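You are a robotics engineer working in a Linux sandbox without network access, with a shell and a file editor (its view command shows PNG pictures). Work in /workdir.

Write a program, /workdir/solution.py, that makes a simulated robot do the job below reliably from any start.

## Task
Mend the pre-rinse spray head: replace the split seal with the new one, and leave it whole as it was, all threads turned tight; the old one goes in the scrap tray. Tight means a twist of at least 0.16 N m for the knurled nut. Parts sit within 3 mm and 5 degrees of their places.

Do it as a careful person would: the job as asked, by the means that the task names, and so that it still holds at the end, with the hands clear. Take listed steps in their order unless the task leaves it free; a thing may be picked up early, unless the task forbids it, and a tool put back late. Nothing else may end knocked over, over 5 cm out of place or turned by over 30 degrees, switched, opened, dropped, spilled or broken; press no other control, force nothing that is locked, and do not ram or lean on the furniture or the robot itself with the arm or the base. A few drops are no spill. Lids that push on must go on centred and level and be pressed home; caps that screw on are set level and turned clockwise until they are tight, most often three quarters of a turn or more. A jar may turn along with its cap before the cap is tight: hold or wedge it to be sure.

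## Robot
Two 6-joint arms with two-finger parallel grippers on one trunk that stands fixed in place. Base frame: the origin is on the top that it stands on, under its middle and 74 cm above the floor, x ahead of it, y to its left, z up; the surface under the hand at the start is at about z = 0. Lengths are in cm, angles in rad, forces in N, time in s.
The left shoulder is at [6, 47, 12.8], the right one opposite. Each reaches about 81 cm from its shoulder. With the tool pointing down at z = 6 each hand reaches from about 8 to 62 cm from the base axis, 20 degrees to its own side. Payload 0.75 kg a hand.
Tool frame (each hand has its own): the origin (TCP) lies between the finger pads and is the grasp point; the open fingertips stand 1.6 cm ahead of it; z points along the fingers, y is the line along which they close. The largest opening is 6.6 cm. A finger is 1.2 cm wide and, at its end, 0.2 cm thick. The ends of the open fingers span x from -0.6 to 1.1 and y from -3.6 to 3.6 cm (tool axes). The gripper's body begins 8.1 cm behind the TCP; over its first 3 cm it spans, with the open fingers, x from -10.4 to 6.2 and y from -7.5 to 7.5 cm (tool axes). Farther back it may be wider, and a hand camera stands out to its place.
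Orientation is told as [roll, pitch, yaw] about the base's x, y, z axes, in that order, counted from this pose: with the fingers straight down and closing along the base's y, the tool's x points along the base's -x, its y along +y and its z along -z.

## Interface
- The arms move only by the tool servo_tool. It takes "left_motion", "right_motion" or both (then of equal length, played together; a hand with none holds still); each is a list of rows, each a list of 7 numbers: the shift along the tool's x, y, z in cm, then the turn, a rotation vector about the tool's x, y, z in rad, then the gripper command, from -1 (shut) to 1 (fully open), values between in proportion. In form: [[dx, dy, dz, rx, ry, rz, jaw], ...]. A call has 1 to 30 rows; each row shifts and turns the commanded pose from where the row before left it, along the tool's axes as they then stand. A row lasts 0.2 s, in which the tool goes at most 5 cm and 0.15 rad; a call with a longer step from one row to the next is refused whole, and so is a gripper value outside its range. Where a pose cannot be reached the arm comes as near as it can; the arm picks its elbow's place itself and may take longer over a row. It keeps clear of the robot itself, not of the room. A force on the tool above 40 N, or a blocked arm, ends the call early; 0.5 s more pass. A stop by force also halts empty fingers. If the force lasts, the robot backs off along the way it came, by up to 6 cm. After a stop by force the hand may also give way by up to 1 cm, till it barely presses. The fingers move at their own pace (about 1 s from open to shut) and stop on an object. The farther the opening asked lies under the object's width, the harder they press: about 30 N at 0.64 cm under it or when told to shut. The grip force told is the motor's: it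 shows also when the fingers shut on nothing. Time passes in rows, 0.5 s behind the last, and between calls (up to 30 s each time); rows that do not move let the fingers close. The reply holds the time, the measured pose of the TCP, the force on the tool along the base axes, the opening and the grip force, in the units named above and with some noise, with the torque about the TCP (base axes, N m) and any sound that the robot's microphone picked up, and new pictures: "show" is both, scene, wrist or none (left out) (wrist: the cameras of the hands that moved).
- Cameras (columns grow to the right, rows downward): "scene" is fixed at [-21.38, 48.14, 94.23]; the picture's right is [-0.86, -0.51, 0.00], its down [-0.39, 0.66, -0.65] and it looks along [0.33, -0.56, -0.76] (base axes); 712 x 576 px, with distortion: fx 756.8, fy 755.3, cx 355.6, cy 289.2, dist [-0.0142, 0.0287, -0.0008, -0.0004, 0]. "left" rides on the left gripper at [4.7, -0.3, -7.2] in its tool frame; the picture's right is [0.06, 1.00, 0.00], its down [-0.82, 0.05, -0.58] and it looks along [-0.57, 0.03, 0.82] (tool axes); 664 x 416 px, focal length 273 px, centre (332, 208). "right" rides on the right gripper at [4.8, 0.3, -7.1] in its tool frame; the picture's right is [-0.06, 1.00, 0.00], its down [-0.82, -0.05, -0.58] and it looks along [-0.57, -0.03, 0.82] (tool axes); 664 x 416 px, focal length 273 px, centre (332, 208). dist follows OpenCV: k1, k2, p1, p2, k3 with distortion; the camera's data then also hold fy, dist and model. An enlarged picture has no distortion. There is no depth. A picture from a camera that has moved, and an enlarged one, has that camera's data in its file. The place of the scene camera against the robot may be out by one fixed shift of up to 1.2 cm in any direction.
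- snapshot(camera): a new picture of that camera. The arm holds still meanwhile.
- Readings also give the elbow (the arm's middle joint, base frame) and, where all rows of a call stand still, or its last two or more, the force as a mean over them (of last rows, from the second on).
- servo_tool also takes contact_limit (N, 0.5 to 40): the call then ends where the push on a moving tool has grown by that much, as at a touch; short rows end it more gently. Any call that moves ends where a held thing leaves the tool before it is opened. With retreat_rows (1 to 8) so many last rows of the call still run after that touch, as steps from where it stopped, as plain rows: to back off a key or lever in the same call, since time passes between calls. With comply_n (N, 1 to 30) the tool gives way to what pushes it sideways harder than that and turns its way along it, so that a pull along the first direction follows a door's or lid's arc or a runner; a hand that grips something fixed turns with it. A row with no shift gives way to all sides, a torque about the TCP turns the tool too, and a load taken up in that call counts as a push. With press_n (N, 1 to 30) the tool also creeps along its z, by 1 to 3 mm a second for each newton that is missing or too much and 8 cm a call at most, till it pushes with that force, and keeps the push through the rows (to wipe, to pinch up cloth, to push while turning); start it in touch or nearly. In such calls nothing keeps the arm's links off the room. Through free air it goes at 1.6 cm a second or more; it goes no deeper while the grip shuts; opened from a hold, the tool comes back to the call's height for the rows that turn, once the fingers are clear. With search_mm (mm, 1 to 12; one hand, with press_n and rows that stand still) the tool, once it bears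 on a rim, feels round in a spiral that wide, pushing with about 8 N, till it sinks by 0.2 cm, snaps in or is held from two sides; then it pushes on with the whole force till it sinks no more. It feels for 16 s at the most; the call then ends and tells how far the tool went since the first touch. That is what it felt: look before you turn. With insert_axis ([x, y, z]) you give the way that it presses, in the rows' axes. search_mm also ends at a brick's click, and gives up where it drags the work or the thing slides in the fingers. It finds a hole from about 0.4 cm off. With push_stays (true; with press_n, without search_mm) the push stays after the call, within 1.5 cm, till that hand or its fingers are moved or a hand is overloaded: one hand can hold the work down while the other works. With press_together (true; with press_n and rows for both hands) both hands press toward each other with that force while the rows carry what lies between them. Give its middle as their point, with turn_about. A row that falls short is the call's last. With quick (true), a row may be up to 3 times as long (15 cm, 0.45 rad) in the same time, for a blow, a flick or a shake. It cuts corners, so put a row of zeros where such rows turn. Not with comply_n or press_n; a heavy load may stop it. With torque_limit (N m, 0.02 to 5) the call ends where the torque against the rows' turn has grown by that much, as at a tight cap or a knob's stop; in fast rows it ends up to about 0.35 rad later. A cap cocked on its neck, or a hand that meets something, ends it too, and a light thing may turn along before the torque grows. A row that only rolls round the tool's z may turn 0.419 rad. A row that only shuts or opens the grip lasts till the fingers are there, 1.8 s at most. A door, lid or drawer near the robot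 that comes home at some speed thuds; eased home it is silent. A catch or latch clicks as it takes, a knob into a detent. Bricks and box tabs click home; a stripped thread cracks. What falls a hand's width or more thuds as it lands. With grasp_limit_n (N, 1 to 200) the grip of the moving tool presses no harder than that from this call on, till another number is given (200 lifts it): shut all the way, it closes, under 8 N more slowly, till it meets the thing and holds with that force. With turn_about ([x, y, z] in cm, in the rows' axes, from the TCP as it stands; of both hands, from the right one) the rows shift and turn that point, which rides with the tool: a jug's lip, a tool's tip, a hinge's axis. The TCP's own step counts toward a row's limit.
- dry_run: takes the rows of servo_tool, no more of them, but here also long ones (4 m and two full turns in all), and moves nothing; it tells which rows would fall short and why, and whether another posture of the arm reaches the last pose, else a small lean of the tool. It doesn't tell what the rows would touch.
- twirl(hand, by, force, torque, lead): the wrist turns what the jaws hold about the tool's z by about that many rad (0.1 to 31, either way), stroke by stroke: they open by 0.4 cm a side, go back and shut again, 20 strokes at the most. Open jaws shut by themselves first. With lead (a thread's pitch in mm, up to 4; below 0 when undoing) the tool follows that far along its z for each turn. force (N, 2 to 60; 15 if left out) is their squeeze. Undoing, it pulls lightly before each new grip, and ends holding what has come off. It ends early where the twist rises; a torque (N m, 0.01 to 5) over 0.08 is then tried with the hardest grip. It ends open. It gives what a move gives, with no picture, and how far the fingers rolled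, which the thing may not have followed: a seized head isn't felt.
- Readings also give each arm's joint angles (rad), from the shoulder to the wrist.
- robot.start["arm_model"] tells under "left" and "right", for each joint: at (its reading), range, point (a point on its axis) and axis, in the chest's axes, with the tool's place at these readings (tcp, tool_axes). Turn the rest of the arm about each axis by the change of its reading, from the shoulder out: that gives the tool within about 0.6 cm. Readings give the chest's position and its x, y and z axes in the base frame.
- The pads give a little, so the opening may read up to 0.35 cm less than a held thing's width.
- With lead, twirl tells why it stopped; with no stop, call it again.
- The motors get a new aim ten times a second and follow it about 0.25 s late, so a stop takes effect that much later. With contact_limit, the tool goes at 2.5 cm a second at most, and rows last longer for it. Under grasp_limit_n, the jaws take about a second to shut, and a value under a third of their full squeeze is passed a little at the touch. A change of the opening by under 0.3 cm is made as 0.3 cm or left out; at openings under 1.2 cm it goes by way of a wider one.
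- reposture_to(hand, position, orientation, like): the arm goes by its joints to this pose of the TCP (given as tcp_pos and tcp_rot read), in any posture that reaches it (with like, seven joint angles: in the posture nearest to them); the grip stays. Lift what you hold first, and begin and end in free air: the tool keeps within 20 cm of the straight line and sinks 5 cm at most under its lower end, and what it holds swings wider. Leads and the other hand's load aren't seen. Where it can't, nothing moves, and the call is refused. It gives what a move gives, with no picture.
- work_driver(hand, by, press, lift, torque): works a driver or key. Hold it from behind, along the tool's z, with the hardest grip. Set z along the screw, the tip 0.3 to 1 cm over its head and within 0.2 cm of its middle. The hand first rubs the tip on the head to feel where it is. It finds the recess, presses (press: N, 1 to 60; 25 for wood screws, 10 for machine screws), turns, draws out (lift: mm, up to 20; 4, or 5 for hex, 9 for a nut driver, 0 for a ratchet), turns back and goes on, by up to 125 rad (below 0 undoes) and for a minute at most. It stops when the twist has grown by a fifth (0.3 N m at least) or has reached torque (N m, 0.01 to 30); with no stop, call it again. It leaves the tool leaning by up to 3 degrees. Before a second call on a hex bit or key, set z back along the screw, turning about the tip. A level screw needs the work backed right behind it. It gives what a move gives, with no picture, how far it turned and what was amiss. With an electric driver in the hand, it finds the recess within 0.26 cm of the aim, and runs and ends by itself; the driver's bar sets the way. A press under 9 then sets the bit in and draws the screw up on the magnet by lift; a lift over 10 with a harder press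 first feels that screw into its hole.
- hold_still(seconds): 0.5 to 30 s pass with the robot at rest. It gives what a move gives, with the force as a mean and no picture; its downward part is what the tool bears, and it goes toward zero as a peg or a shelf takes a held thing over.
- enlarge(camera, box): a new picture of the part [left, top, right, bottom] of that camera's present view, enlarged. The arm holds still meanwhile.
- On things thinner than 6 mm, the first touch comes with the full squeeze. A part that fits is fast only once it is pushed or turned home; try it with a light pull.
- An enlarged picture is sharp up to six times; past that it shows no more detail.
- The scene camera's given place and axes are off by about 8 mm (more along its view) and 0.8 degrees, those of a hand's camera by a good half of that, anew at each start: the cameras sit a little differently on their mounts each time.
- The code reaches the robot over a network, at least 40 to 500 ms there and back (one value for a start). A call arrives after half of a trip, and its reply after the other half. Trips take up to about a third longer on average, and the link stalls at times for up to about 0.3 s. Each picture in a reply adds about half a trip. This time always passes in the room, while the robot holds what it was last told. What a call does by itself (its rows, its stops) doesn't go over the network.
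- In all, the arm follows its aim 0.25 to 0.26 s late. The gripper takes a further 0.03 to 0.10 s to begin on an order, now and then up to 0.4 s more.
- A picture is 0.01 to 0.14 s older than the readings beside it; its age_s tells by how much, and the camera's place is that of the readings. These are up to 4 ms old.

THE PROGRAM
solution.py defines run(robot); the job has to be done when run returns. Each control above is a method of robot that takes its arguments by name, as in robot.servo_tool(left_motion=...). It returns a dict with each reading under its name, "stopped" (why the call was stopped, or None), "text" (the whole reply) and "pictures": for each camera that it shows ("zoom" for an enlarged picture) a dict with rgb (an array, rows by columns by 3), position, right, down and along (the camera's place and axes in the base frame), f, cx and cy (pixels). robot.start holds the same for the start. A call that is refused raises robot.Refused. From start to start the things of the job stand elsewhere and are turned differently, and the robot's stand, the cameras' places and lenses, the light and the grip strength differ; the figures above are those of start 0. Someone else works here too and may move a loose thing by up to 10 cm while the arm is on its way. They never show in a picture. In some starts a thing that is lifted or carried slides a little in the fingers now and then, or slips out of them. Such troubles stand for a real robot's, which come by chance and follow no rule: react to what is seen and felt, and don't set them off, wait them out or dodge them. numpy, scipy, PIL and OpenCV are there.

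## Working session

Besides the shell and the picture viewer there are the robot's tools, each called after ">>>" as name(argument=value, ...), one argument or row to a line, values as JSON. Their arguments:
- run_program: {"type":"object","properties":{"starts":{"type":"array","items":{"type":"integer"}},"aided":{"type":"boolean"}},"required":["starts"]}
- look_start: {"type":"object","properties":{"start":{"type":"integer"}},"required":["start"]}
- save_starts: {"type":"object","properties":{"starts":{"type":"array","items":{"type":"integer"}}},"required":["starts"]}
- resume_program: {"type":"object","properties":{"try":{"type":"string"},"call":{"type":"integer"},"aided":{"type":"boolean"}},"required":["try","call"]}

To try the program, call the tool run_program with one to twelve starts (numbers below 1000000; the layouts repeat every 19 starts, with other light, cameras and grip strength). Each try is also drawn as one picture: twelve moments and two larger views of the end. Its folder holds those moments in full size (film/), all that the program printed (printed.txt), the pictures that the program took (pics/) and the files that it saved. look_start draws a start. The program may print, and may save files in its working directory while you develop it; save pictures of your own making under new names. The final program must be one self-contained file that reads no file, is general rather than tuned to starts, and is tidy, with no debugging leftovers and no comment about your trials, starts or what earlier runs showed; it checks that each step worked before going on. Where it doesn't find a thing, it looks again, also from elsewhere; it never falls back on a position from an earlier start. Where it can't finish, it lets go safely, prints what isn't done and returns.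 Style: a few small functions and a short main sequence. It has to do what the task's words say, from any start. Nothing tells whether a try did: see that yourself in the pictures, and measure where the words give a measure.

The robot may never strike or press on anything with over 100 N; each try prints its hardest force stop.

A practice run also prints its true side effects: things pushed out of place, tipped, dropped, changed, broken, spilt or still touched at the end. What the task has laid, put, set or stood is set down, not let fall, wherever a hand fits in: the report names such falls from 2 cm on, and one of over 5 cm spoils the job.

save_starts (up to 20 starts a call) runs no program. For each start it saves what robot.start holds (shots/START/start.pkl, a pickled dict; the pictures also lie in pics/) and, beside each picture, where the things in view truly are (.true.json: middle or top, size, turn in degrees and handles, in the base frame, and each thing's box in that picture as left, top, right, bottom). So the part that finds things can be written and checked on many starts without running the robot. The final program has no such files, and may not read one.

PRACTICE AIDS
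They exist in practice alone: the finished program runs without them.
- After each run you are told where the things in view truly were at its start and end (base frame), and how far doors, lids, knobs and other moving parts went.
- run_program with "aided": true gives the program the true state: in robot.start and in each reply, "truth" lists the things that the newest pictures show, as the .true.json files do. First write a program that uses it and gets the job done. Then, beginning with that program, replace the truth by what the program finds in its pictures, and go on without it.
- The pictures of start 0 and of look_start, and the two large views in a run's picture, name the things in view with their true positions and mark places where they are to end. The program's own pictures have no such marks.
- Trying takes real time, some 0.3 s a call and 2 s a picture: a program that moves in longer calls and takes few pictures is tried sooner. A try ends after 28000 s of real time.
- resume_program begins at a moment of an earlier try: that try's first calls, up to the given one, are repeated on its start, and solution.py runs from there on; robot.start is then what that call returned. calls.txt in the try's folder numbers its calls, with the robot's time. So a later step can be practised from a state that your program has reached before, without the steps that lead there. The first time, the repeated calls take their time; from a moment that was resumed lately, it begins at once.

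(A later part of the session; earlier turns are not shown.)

```bash
cd /workdir && wc -l src/*.py && cat src/a_geometry.py src/b_pictures.py
```

```text
  255 src/a_geometry.py
  131 src/b_pictures.py
  188 src/c_arm.py
  360 src/d_bench.py
   63 src/z_debug.py
  997 total
"""Mend the pre-rinse spray head: strip it, swap the seal and build it up again.

Lengths are in cm and angles in rad. Poses are 4 x 4 matrices in the base frame.
"""
import cv2
import numpy as np
from numpy.linalg import inv, norm
from scipy.ndimage import map_coordinates
from scipy.spatial.transform import Rotation

UP = np.array([0.0, 0.0, 1.0])
DOWN = np.diag([-1.0, 1.0, -1.0])
TIP = 1.6                # fingertips ahead of the TCP
PAD = 0.3                # middle of a fingertip along the tool's x
FOREHAND = 20.2          # wrist to TCP
REACH = 58.8             # shoulder to wrist, with some bend left in the elbow
TRAVEL = 16.0            # TCP height at which a held part clears the spray head
SLACK = np.array([0.0017, 0.013, 0.003, 0, 0, 0])    # half the dead band of each joint
MIDDLE = np.array([22.0, 0.0, 0.0])                  # of the bench within reach
WIDE = (30, 24, 16, 10, 6, 4, 3, 3)                  # pixels searched in the rounds of a fit from a rough guess
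BLUR = 0.15                                          # pixels by which all edges may seem to lie out or in
STUD_TOP = 10.2
LEAD = 0.125             # rise of the nut in one turn
STROKE = 2.6             # turn of the wrist in one stroke
TWIST = 0.3              # N m as read; the wrist's own friction is part of it


class Retry(Exception):
    """A step went amiss and can be begun afresh."""


class GiveUp(Exception):
    """The job can't be finished."""


# ---------------------------------------------------------------- geometry
def frame(position=(0, 0, 0), axes=np.eye(3)):
    pose = np.eye(4)
    pose[:3, :3], pose[:3, 3] = axes, position
    return pose


def turn(vector):
    return Rotation.from_rotvec(vector).as_matrix()


def level(place, z, yaw=0.0):
    return frame((place[0], place[1], z), turn(UP * yaw))


def heading(pose):
    return np.arctan2(-pose[0, 1], pose[1, 1])


def apply(pose, points):
    return np.asarray(points) @ pose[:3, :3].T + pose[:3, 3]


def gap(start, end):
    """The shift and the turn, in base axes, that lead from one pose to another."""
    return np.r_[end[:3, 3] - start[:3, 3], Rotation.from_matrix(end[:3, :3] @ start[:3, :3].T).as_rotvec()]


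def shifted(pose, step):
    step = np.r_[step, 0, 0, 0]
    return frame(pose[:3, 3] + step[:3], turn(step[3:6]) @ pose[:3, :3])


def apart(one, other):
    return norm(one[:2, 3] - other[:2, 3])


def square(middle, half, cell):
    steps = np.arange(-half, half + cell / 2, cell)
    return np.stack(np.meshgrid(steps, steps, 0), axis=-1)[:, :, 0] + middle


def hover(place, z=TRAVEL, yaw=0.0):
    return level(place, z, yaw) @ frame(axes=DOWN)


# ---------------------------------------------------------------- shapes
# An edge is a row of nine numbers: a point, the tangent there and the way out of the thing.
def line(start, end, outward, count):
    start, end = np.array(start, float), np.array(end, float)
    return np.hstack([np.linspace(start, end, count), np.tile(end - start, (count, 1)), np.tile(outward, (count, 1))])


def circle(radius, z, count=48):
    angle = np.arange(count) * 2 * np.pi / count
    radial = np.c_[np.cos(angle), np.sin(angle), 0 * angle]
    return np.hstack([radial * radius + UP * z, np.cross(UP, radial), radial])


def barrel(eye, radius, low, high, count=48, sides=0):
    """The silhouette of a cylinder round the z axis."""
    rim = circle(radius, 0, count)
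    facing = rim[:, 6:] @ eye > radius
    rim[:, 2] = np.where(facing == (eye[2] > (low + high) / 2), low, high)
    edges, distance = [rim], norm(eye[:2])
    for sign in (-1, 1) if sides and distance > radius else ():
        angle = np.arctan2(eye[1], eye[0]) + sign * np.arccos(radius / distance)
        radial = np.array([np.cos(angle), np.sin(angle), 0])
        edges.append(line(radial * radius + UP * low, radial * radius + UP * high, radial, sides + 2)[1:-1])
    return np.vstack(edges)


def slab(eye, half_x, half_y, low, high, corner):
    """The silhouette of a flat box, short of its corners."""
    edges = []
    for normal in np.array([(1, 0, 0), (-1, 0, 0), (0, 1, 0), (0, -1, 0)]):
        half, length = (half_x, half_y - corner) if normal[0] else (half_y, half_x - corner)
        middle = normal * half + UP * (low if eye @ normal > half else high)
        along = np.cross(UP, normal) * length
        edges.append(line(middle - along, middle + along, normal, int(4 * length)))
    return np.vstack(edges)


def behind(eye, points, radius, low, high):
    """Which points a cylinder round the z axis hides from the eye."""
    share = (np.linspace(low, high, 7)[:, None] - points[:, 2]) / (eye[2] - points[:, 2])
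    crossing = points[:, :2] + share[..., None] * (eye[:2] - points[:, :2])
    return (norm(crossing, axis=2) < radius).any(axis=0)


def finger_outline(width):
    near, far = np.array([0.792, width / 2, TIP]), np.array([-0.173, width / 2, TIP])
    inner, outer = np.array([-0.353, 0.1, -1]), np.array([0.208, 0.417, -1])
    back = near + [0, 0.2, 0]
    one = np.vstack([line(far + [0.15, 0, 0], near - [0.15, 0, 0], (0, -1, 0), 8),
                     line(far + 0.2 * inner, far + 3 * inner, (-1, -1, 0), 14),
                     line(back + 0.2 * outer, back + 2.2 * outer, (1, 0, 0), 12)])
    return [("dark", np.vstack([one, one * np.tile([1, -1, 1], 3)]))]


def patch(back, x_from, x_to, y_from, y_to):
    """Points of the tool frame on a cross-section this far behind the fingertips."""
    xs, ys = (np.linspace(a, b, 2 + int((b - a) / 1.2)) for a, b in ((x_from, x_to), (y_from, y_to)))
    return np.array([(x, y, TIP - back) for x in xs for y in ys])


def finger_points(width):
    cuts = ((0, -0.2, 0.8, 0.2), (1, -0.55, 1, 0.65), (2, -0.9, 1.25, 1.05), (3, -1.25, 1.45, 1.5),
            (4, -1.7, 1.7, 1.9), (5, -2.2, 2.1, 2.3), (6, -3, 2.6, 2.7), (7, -3.7, 3.2, 2.8))
    return np.vstack([patch(back, a, b, width / 2 + back / 10, width / 2 + thick) for back, a, b, thick in cuts])


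def hand_points(width):
    half = np.vstack([finger_points(width), patch(8.5, -3.7, 3.7, 0, 7.6),
                      patch(8.3, 4, 6.2, 0, 1.6), patch(10, -10.4, -3.7, 0, 2.5)])
    return np.vstack([half, half * [1, -1, 1]])


def room(points, blocks):
    """Least distance of sets of points from blocks (pose, half length, half width, rounding, height)."""
    least = np.inf
    for pose, half_x, half_y, rounding, height in blocks:
        local = apply(inv(pose), points)
        beside = norm(np.maximum(np.abs(local[..., :2]) - (half_x, half_y), 0), axis=-1) - rounding
        least = np.minimum(least, np.maximum(beside, local[..., 2] - height).min(axis=-1))
    return least


# ---------------------------------------------------------------- things
class Part:
    """A round part, with its origin in the middle of its underside."""
    yaws = (0.0,)
    soft = False
    play = 0.0           # how far above its seat it may stand on the stud

    def __init__(self, name, colour, radius, bore, height, seat, entry, grip, squeeze):
        self.name, self.colour, self.radius, self.bore, self.height = name, colour, radius, bore, height
        self.seat, self.entry = seat, entry    # height of the underside when fitted, and where the fit begins
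        self.grip, self.squeeze = grip, squeeze
        self.opening = min(2 * radius + 1.6, 6.6)
        self.least = 1.2 if self.soft else 2 * radius - 0.5    # narrowest opening that can hold it
        self.pose, self.squash = None, 1.0

    def grasp(self, yaw, lean=0.0):
        """The tool's pose that has the fingertips on both sides of the part."""
        tips = level(self.pose[:3, 3], self.pose[2, 3] + self.grip + 0.5 * abs(np.sin(lean)), yaw)
        return tips @ frame(axes=DOWN @ turn([0, lean, 0])) @ frame((-PAD, 0, -TIP))

    def flank(self):
        """The height from which its side shows its own colour."""
        return 0.0

    def outline(self, eye):
        hole = circle(self.bore, self.height, 16 + 8 * int(2 * self.bore)) * np.repeat([1, 1, -1], 3)
        edges = np.vstack([barrel(eye, self.radius, self.flank(), self.height), hole[hole[:, 6:] @ eye <= 0]])
        return [(self.colour, edges * np.tile([1, self.squash, 1], 3))]

    def hull(self):
        return np.vstack([circle(self.radius, z, 16)[:, :3] for z in (0, self.height)]) * (1, self.squash, 1)

    def blocks(self):
        return [(self.pose, 0, 0, self.radius, self.height)]


class Seal(Part):
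    """A rubber ring; it is flattened along its y while the fingers hold it."""
    soft = True


class Nut(Part):
    """The knurled flank mirrors what is near, so the nut is known by its top."""
    play = 0.7

    def flank(self):
        return self.height


class Face(Part):
    """The chrome disc mirrors whatever is near, so it is known by its two rings of spray holes."""
    yaws = np.arange(12) * np.pi / 36

    def outline(self, eye):
        holes = np.vstack([circle(1.70, self.height, 18), circle(1.35, self.height, 12)]) * np.repeat([1, 0, 0], 3)
        return [(self.colour, (holes[:, None] + circle(0.1, 0, 4)).reshape(-1, 9))]


class Tray:
    name, colour, height, floor = "scrap tray", "orange", 2.5, 0.4
    yaws = np.arange(-8, 8) * np.pi / 16
    pose = None

    def outline(self, eye):
        return [(self.colour, slab(eye, 6.5, 5.0, 1.2, self.height, 1.2))]

    def blocks(self):
        return [(self.pose, 6.5, 5.0, 0, self.height)]


class Head:
    """The spray head in its vice: origin on the bench under the stud, handle along x."""
    name, colour, height = "spray head", "dark", 0.638
    handle = frame((0, 0, 2.638), turn([0, np.pi / 2, 0]))
    yaws = (0.0,)
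    pose = None

    def outline(self, eye):
        plate = slab(eye, 4.5, 7.0, 0, self.height, 0.4)
        plate = plate[(plate[:, 0] < 0) | (np.abs(plate[:, 1]) > 2.2)]
        grip = barrel(apply(inv(self.handle), eye), 1.385, 5.21, 14.84, 16, 16)
        grip = (grip.reshape(-1, 3, 3) @ self.handle[:3, :3].T).reshape(-1, 9) + np.r_[self.handle[:3, 3], np.zeros(6)]
        grip = grip[np.abs(grip[:, 7]) > 0.5]
        return [(colour, edges[~behind(eye, edges[:, :3], 3.1, 5.5, 9.6)])
                for colour, edges in (("dark", plate), ("blue", grip))]

    def blocks(self):
        along = self.pose @ frame((8.5, 0, 0))
        return [(self.pose, 4.5, 7, 0, 1), (self.pose, 2.2, 3.1, 0, 5), (self.pose, 0, 0, 2.9, 9.5),
                (self.pose, 0, 0, 1.3, 11), (along, 6.5, 0, 1.4, 4), (along, 6.5, 0, 0.6, 7.2)]


# ---------------------------------------------------------------- pictures
class Picture:
    def __init__(self, data):
        self.rgb = cv2.GaussianBlur(data["rgb"].astype(np.float32), (0, 0), 0.7)
        red, green, blue = cv2.split(self.rgb)
        self.maps = {"dark": -np.log(self.rgb.max(axis=2) + 8), "blue": (blue - red) / 110,
                     "brass": (green - blue) / 100, "red": (red - green) / 160, "orange": (red - blue) / 250}
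        self.focal = np.array([data["f"], data.get("fy", data["f"])])
        self.centre = np.array([data["cx"], data["cy"]]) - 0.5
        axes = Rotation.from_matrix(np.c_[data["right"], data["down"], data["along"]]).as_matrix()
        self.pose = frame(data["position"], axes)
        self.free = np.zeros(red.shape, np.uint8)
        self.free[4:-4, 4:-4] = 1

    def project(self, points):
        local = apply(inv(self.pose), points)
        return local[..., :2] / np.maximum(local[..., 2:], 0.1) * self.focal + self.centre

    @staticmethod
    def read(layer, pixels, order=1):
        return map_coordinates(layer, [pixels[..., 1], pixels[..., 0]], order=order, mode="nearest")

    def blank(self, points, margin=3):
        """Leave the hull of these points out of all later searches."""
        hull = cv2.convexHull(np.clip(self.project(points), -5000, 5000).astype(np.int32))
        cv2.fillConvexPoly(self.free, hull, 0)
        cv2.polylines(self.free, [hull], True, 0, 2 * margin)

    def bare(self, points, around):
        """Which points show plain bench, judged by the bench around a place."""
        usual, seen = (np.log(np.stack([self.read(layer, pixels) for layer in cv2.split(self.rgb)], axis=-1) + 8)
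                       for pixels in (self.project(square(around, 20, 1)), self.project(points)))
        inside = self.read(self.free, self.project(square(around, 20, 1)), 0) > 0
        change = seen - np.median(usual[inside], axis=0)
        return (np.ptp(change, axis=-1) < 0.2) & (np.abs(change.mean(axis=-1)) < 0.4)

    def trace(self, pose, edges):
        """Pixels and outward unit normals of a shape's edges."""
        pixels, along, out = (self.project(apply(pose, edges[:, :3] + step))
                              for step in (0, 0.002 * edges[:, 3:6], 0.01 * edges[:, 6:]))
        normal = (along - pixels)[:, ::-1] * [1, -1]
        normal /= norm(normal, axis=1, keepdims=True) + 1e-12
        return pixels, normal * np.sign(((out - pixels) * normal).sum(axis=1, keepdims=True))

    def find_edges(self, colour, pixels, normal, reach):
        """How far along each normal the colour ends, and whether it plainly does."""
        steps = np.arange(-reach - 1, reach + 1.1, 0.5)
        scan = pixels[:, None] + steps[:, None] * normal[:, None]
        across = normal[:, None, ::-1] * [1, -1]
        profile = np.mean([self.read(self.maps[colour], scan + side * across) for side in (-1.5, 0, 1.5)], axis=0)
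        drop, steps = profile[:, :-4] - profile[:, 4:], steps[2:-2]
        drop *= self.read(self.free, scan[:, 2:-2], 0)
        best = np.argmax(drop * np.exp(-0.5 * (steps / reach) ** 2), axis=1).clip(1, len(steps) - 2)
        before, peak, after = (drop[np.arange(len(best)), best + k] for k in (-1, 0, 1))
        fine = np.clip(0.25 * (before - after) / np.minimum(before - 2 * peak + after, -1e-6), -0.5, 0.5)
        return steps[best] + fine, peak > 0.06

    def fit(self, outline, guess, spread, reaches=(10, 6, 4, 3, 3)):
        """Lay an outline on the picture; spread tells how far (xy, z, tilt, yaw) may be off the guess.

        Gives the pose and the share of the outline that was found there.
        """
        pose, weight = guess, np.repeat([*spread, BLUR], [2, 1, 2, 1, 1]) ** -2.0
        for reach in reaches:
            sets = [(colour, edges, *self.trace(pose, edges))
                    for colour, edges in outline(apply(inv(pose), self.pose[:3, 3])) if len(edges)]
            edges, pixels, normal = (np.vstack([each[k] for each in sets]) for k in (1, 2, 3))
            offset, plain = map(np.concatenate, zip(*(self.find_edges(c, p, n, reach) for c, _, p, n in sets)))
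            visible = self.read(self.free, pixels, 0) > 0
            slope = np.array([((self.project(apply(shifted(pose, step), edges[:, :3])) - pixels) * normal).sum(axis=1)
                              for step in 1e-4 * np.eye(6)]).T / 1e-4
            slope = np.c_[slope, np.ones(len(slope))]
            step, prior = np.zeros(7), np.r_[gap(pose, guess), 0]
            for scale in np.geomspace(reach, max(0.4, reach / 8), 6):
                trust = (plain & visible) / (1 + ((offset - slope @ step) / scale) ** 2) / max(0.7, scale) ** 2
                step = np.linalg.solve(slope.T @ (trust[:, None] * slope) + np.diag(weight),
                                       slope.T @ (trust * offset) + weight * prior)
            pose = shifted(pose, step)
        found = plain & visible & (np.abs(offset - slope @ step) < 1.2)
        return pose, found.sum() / max(visible.sum(), 0.4 * len(found))

    def guesses(self, thing, around, half, count=4, cell=0.1):
        """The likeliest poses, with scores, of a thing that stands in the plane of a pose, within a square."""
        grid = square(UP * thing.height, half + 8, cell)
        pixels = self.project(apply(around, grid))
        rise_y, rise_x = np.gradient(cv2.GaussianBlur(self.read(self.maps[thing.colour], pixels), (0, 0), 1))
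        weight = self.read(self.free, pixels, 0) / (np.hypot(rise_x, rise_y) + 0.03)
        found = []
        for yaw in thing.yaws:
            stencil = self.stencil(thing, around, yaw, cell)
            score = -sum(cv2.filter2D(rise * weight, -1, stencil[..., k].copy(), borderType=cv2.BORDER_CONSTANT)
                         for k, rise in enumerate((rise_x, rise_y)))
            score[np.abs(grid[..., :2]).max(axis=2) > half] = 0
            for _ in range(count):
                best = np.unravel_index(score.argmax(), score.shape)
                found.append((score[best], around @ level(grid[best], 0, yaw)))
                cv2.circle(score, (int(best[1]), int(best[0])), int(min(1.5, half / 2) / cell), 0, -1)
        return sorted(found, key=lambda each: -each[0])[:count]

    def stencil(self, thing, around, yaw, cell):
        """The thing's outline as it falls on the plane of its top: a kernel of outward directions."""
        eye, axes = apply(inv(around @ level((0, 0), 0, yaw)), self.pose[:3, 3]), turn(UP * yaw)[:2]
        edges = thing.outline(eye)[0][1]
        flat = eye + (edges[:, :3] - eye) * (eye[2] - thing.height) / (eye[2] - edges[:, 2:3])
        cells = np.round(flat @ axes.T / cell).astype(int)
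        size = np.abs(cells).max()
        kernel = np.zeros((2 * size + 1, 2 * size + 1, 2))
        np.add.at(kernel, (cells[:, 1] + size, cells[:, 0] + size), edges[:, 6:] @ axes.T)
        return kernel / len(edges)

    def find(self, thing, around, half, rise, tilt, possible=lambda pose: True):
        """The pose of a thing near a pose, or None; rise and tilt tell how far it may be off that plane."""
        fits = [(score, *self.fit(thing.outline, guess, (0.5, rise, tilt, 0.05), (5, 4, 3, 2, 2)))
                for score, guess in self.guesses(thing, around, half) if possible(guess)]
        _, pose, match = max(fits, key=lambda each: each[0] * each[2], default=(0, None, 0))
        return pose if match > 0.6 else None

    def find_head(self, head, ring, middle, half):
        """The pose of the whole spray head, known by its bumper ring with the blue handle beside it, or None."""
        best, pose = 0.08, None
        for score, guess in self.guesses(ring, level(middle, ring.seat), half, 6):
            for yaw in np.arange(-np.pi, np.pi, 0.05):
                trial = level(guess[:3, 3], 0, yaw)
                blue = np.clip([self.read(self.maps["blue"], self.project(apply(trial, [(x, y, 3) for x in range(7, 15)])))
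                                for y in (-1, -0.5, 0.5, 1, -3, 3)], 0, 1)
                merit = score * (blue[:4].mean() - blue[4:].mean())
                if merit > best:
                    best, pose = merit, trial
        return None if pose is None else level(pose[:3, 3], 0, heading(self.fit(head.outline, pose, (1, 0.1, 0.005, 0.06))[0]))
```

```bash
cd /workdir && cat src/c_arm.py
```

```text
# ---------------------------------------------------------------- arms
class Arm:
    """One arm. Its true pose is the reading plus an error that is measured in its camera's pictures."""

    def __init__(self, robot, side):
        self.robot, self.side = robot, side
        self.model = robot.start["arm_model"][side]
        self.shoulder = np.add(robot.start["chest position"], self.model["point"][1])
        self.rest = hover(self.shoulder + (22, 0, 0), 28)
        self.error, self.doubt, self.slack = np.zeros(6), 0.06, np.zeros(6)
        self.jaw, self.load, self.held = 1.0, None, None
        self.note(robot.start)
        self.aim = self.read
        self.mount = inv(self.read) @ Picture(robot.start["pictures"][side]).pose

    @property
    def pose(self):
        return shifted(self.read, self.error)

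    def note(self, reply):
        self.reply, self.width = reply, reply[self.side + "_grip_width"]
        axes = Rotation.from_euler("xyz", reply[self.side + "_tcp_rot"]).as_matrix() @ DOWN
        self.read = frame(reply[self.side + "_tcp_pos"], axes)

    def stretch(self, pose):
        return norm(apply(pose, (0, 0, -FOREHAND)) - self.shoulder)

    def reaches(self, pose):
        x, y, _ = apply(pose, (0, 0, -FOREHAND)) - self.shoulder
        return self.stretch(pose) < REACH and np.hypot(x, y) > 16 and abs(np.arctan2(y, x) - heading(pose)) < 2.85

    def jacobian(self):
        link, joints = np.eye(4), []
        for axis, point, rest, angle in zip(self.model["axis"], self.model["point"], self.model["at"],
                                            self.reply[self.side + "_joint angles"]):
            if any(axis):
                joints.append((link[:3, :3] @ axis, apply(link, point)))
                link = link @ frame(point, turn(np.multiply(axis, angle - rest))) @ frame(np.negative(point))
        tcp = apply(link, self.model["tcp"])
        return np.array([np.r_[np.cross(axis, tcp - point), axis] for axis, point in joints]).T

    def servo(self, rows, **options):
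        """Play rows, and keep track of what the fingers hold."""
        self.note(self.robot.servo_tool(**{self.side + "_motion": np.array(rows, float).tolist()}, **options))
        stopped = self.reply["stopped"]
        if stopped:
            self.aim = self.read
        if stopped and self.load:
            self.note(self.robot.hold_still(seconds=1))
        if self.load:
            self.load.pose = self.pose @ self.held
            if self.width < self.load.least:
                self.load = None
                raise Retry("it slipped out of the fingers")
        if stopped and "torque_limit" not in options and "left the tool" not in stopped:
            raise Retry(stopped)

    def send(self, step=(0, 0, 0, 0, 0, 0), pace=3.0, **options):
        """Shift and turn the commanded pose by a step given in base axes."""
        step, before, rows = np.array(step, float), self.read, []
        count = int(np.ceil(max(norm(step[:3]) / pace, norm(step[3:]) / 0.12, 1e-6)))
        for row in range(count):
            axes = self.aim[:3, :3].T
            rows.append([*(axes @ step[:3] / count), *(axes @ step[3:] / count), self.jaw])
            self.aim = shifted(self.aim, step / count)
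            if len(rows) == 30 or row == count - 1:
                self.servo(rows, **options)
                rows = []
        asked, moved = np.linalg.solve(self.jacobian(), np.c_[step, gap(before, self.read)]).T
        self.slack = np.clip(self.slack + asked - moved, -SLACK, SLACK)
        self.slack = np.where((np.abs(moved) > 0.003) & (asked * moved > 0), np.sign(moved) * SLACK, self.slack)

    def move(self, target, wrist=True, **options):
        """One move toward a true pose, with the dead band of each joint taken up."""
        jacobian, wanted = self.jacobian(), gap(self.pose, target)
        joints = np.linalg.solve(jacobian, wanted)
        if not wrist:
            joints = np.r_[np.linalg.solve(jacobian[:3, :3], wanted[:3]), 0, 0, 0]
        effect = np.abs(joints) * norm(jacobian[:3], axis=0)
        take_up = (np.sign(joints) * SLACK - self.slack) * np.clip(effect / [0.03, 0.1, 0.03, 1, 1, 1] - 1, 0, 1)
        self.send((wanted if wrist else jacobian @ joints) + jacobian @ take_up, **options)

    def settle(self, target, within=0.06, height=0.2, lean=0.02, tries=10):
        """Trim the pose till it is on the target; the sticky wrist joints are left out of the last trims."""
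        for _ in range(tries):
            miss = np.abs(gap(self.pose, target))
            if norm(miss[:2]) < within and miss[2] < height and miss[3:].max() < lean:
                return
            self.move(target, wrist=miss[3:].max() > lean or miss[:3].max() > 0.8)

    def rise(self, height=TRAVEL):
        if self.pose[2, 3] < height - 0.7:
            self.move(shifted(self.pose, UP * (height - self.pose[2, 3])), pace=2)

    def travel(self, target):
        """Go up, across and down to a pose."""
        miss = gap(self.pose, target)
        if norm(miss[:2]) > 1.5 or norm(miss[3:]) > 0.2:
            self.rise()
            self.move(shifted(target, UP * max(TRAVEL - target[2, 3], 0)))
        self.settle(target, 0.4, 0.5, 0.04, 3)

    def park(self):
        self.open_to(6.6)
        self.rise(20)
        self.travel(self.rest)

    def creep(self, target, beyond=0.0, step=0.25):
        """Step down or up to the target, or that far beyond it, unless something holds the hand; tells if it did."""
        way, lag, moving = np.sign(target[2, 3] - self.pose[2, 3]), 0.0, False
        while (left := way * (target[2, 3] - self.pose[2, 3]) + beyond) > 0.08:
            asked, before = min(step, max(left, 0.15)), self.pose[2, 3]
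            self.move(shifted(target, UP * (before + way * asked - target[2, 3])), wrist=False)
            moved = way * (self.pose[2, 3] - before)
            moving |= moved > 0.1
            lag = 0.0 if moved > 0.5 * asked else lag + asked - moved
            if lag > (2.4 * step if moving else 1.7) or -way * self.reply[self.side + "_force"][2] > 22:
                self.send([0, 0, -way * max(lag, 0.6), 0, 0, 0])
                return True
        return False

    def roll(self, angle, pace=0.3, **options):
        """Turn the tool about its own axis, clockwise from above if positive; tells how far it got."""
        count, before = int(np.ceil(abs(angle) / pace)), self.read
        self.aim = self.aim @ frame(axes=turn(UP * angle))
        self.servo([[0, 0, 0, 0, 0, angle / count, self.jaw]] * count, **options)
        return gap(before, self.read)[3:] @ before[:3, 2]

    def twist(self):
        return -self.read[:3, 2] @ self.reply[self.side + "_wrist_torque"]

    def open_to(self, width, **options):
        self.load = None
        jaw = float(np.clip(width / 3.3 - 1, -1, 1))
        if jaw != self.jaw:
            self.jaw = jaw
            self.servo([[0, 0, 0, 0, 0, 0, jaw]] * 2, **options)

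    def shut_on(self, part):
        self.open_to(0, grasp_limit_n=part.squeeze)
        if not part.least < self.width < 2 * part.radius + 0.3:
            self.open_to(part.opening)
            raise Retry("the fingers didn't close on it")

    def look(self, fingers=False):
        """A picture of the hand's camera at its true pose, by default without the fingers."""
        self.send(show="wrist")
        picture = Picture(self.reply["pictures"][self.side])
        picture.pose = self.pose @ self.mount
        for side in () if fingers else (-1, 1):
            finger = finger_points(self.width) * (1, side, 1)
            picture.blank(apply(self.pose, finger[finger[:, 2] > -5]))
        return picture

    def calibrate(self):
        """Find how the camera sits on the hand from the fingers in its picture."""
        picture = self.look(fingers=True)
        picture.pose = self.mount
        tool, match = picture.fit(lambda eye: finger_outline(self.width), np.eye(4), (0.5, 0.5, 0.004, 0.008), WIDE)
        if match > 0.7:
            self.mount = inv(tool) @ self.mount
        return match > 0.7

    def correct(self, change):
        """Take it that the tool truly stands at change @ pose."""
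        self.error = gap(self.read, change @ self.pose)

    def take(self, part, yaw):
        """Shut the fingers on a part and note how it sits in them."""
        self.shut_on(part)
        self.load = part
        self.held = inv(self.pose) @ level(part.pose[:3, 3], part.pose[2, 3], yaw if part.soft else heading(part.pose))
        self.held[1, 3] = 0

    def carrying_to(self, place):
        """The tool's pose that has the held part at a level place, with the hand facing the same way."""
        return place @ level((0, 0), 0, heading(frame(axes=DOWN) @ self.held)) @ inv(self.held)

    def measure_load(self, picture):
        """See how the part sits in the fingers, and leave it out of the picture."""
        self.load.squash = min(self.width / (2 * self.load.radius) + 0.015, 1) if self.load.soft else 1
        seen = picture.find(self.load, self.pose @ self.held, 0.8, 0.3, 0.08)
        if seen is not None:
            self.held = inv(self.pose) @ seen
        picture.blank(apply(self.pose @ self.held, self.load.hull()), 4)
        self.load.squash = 1
```

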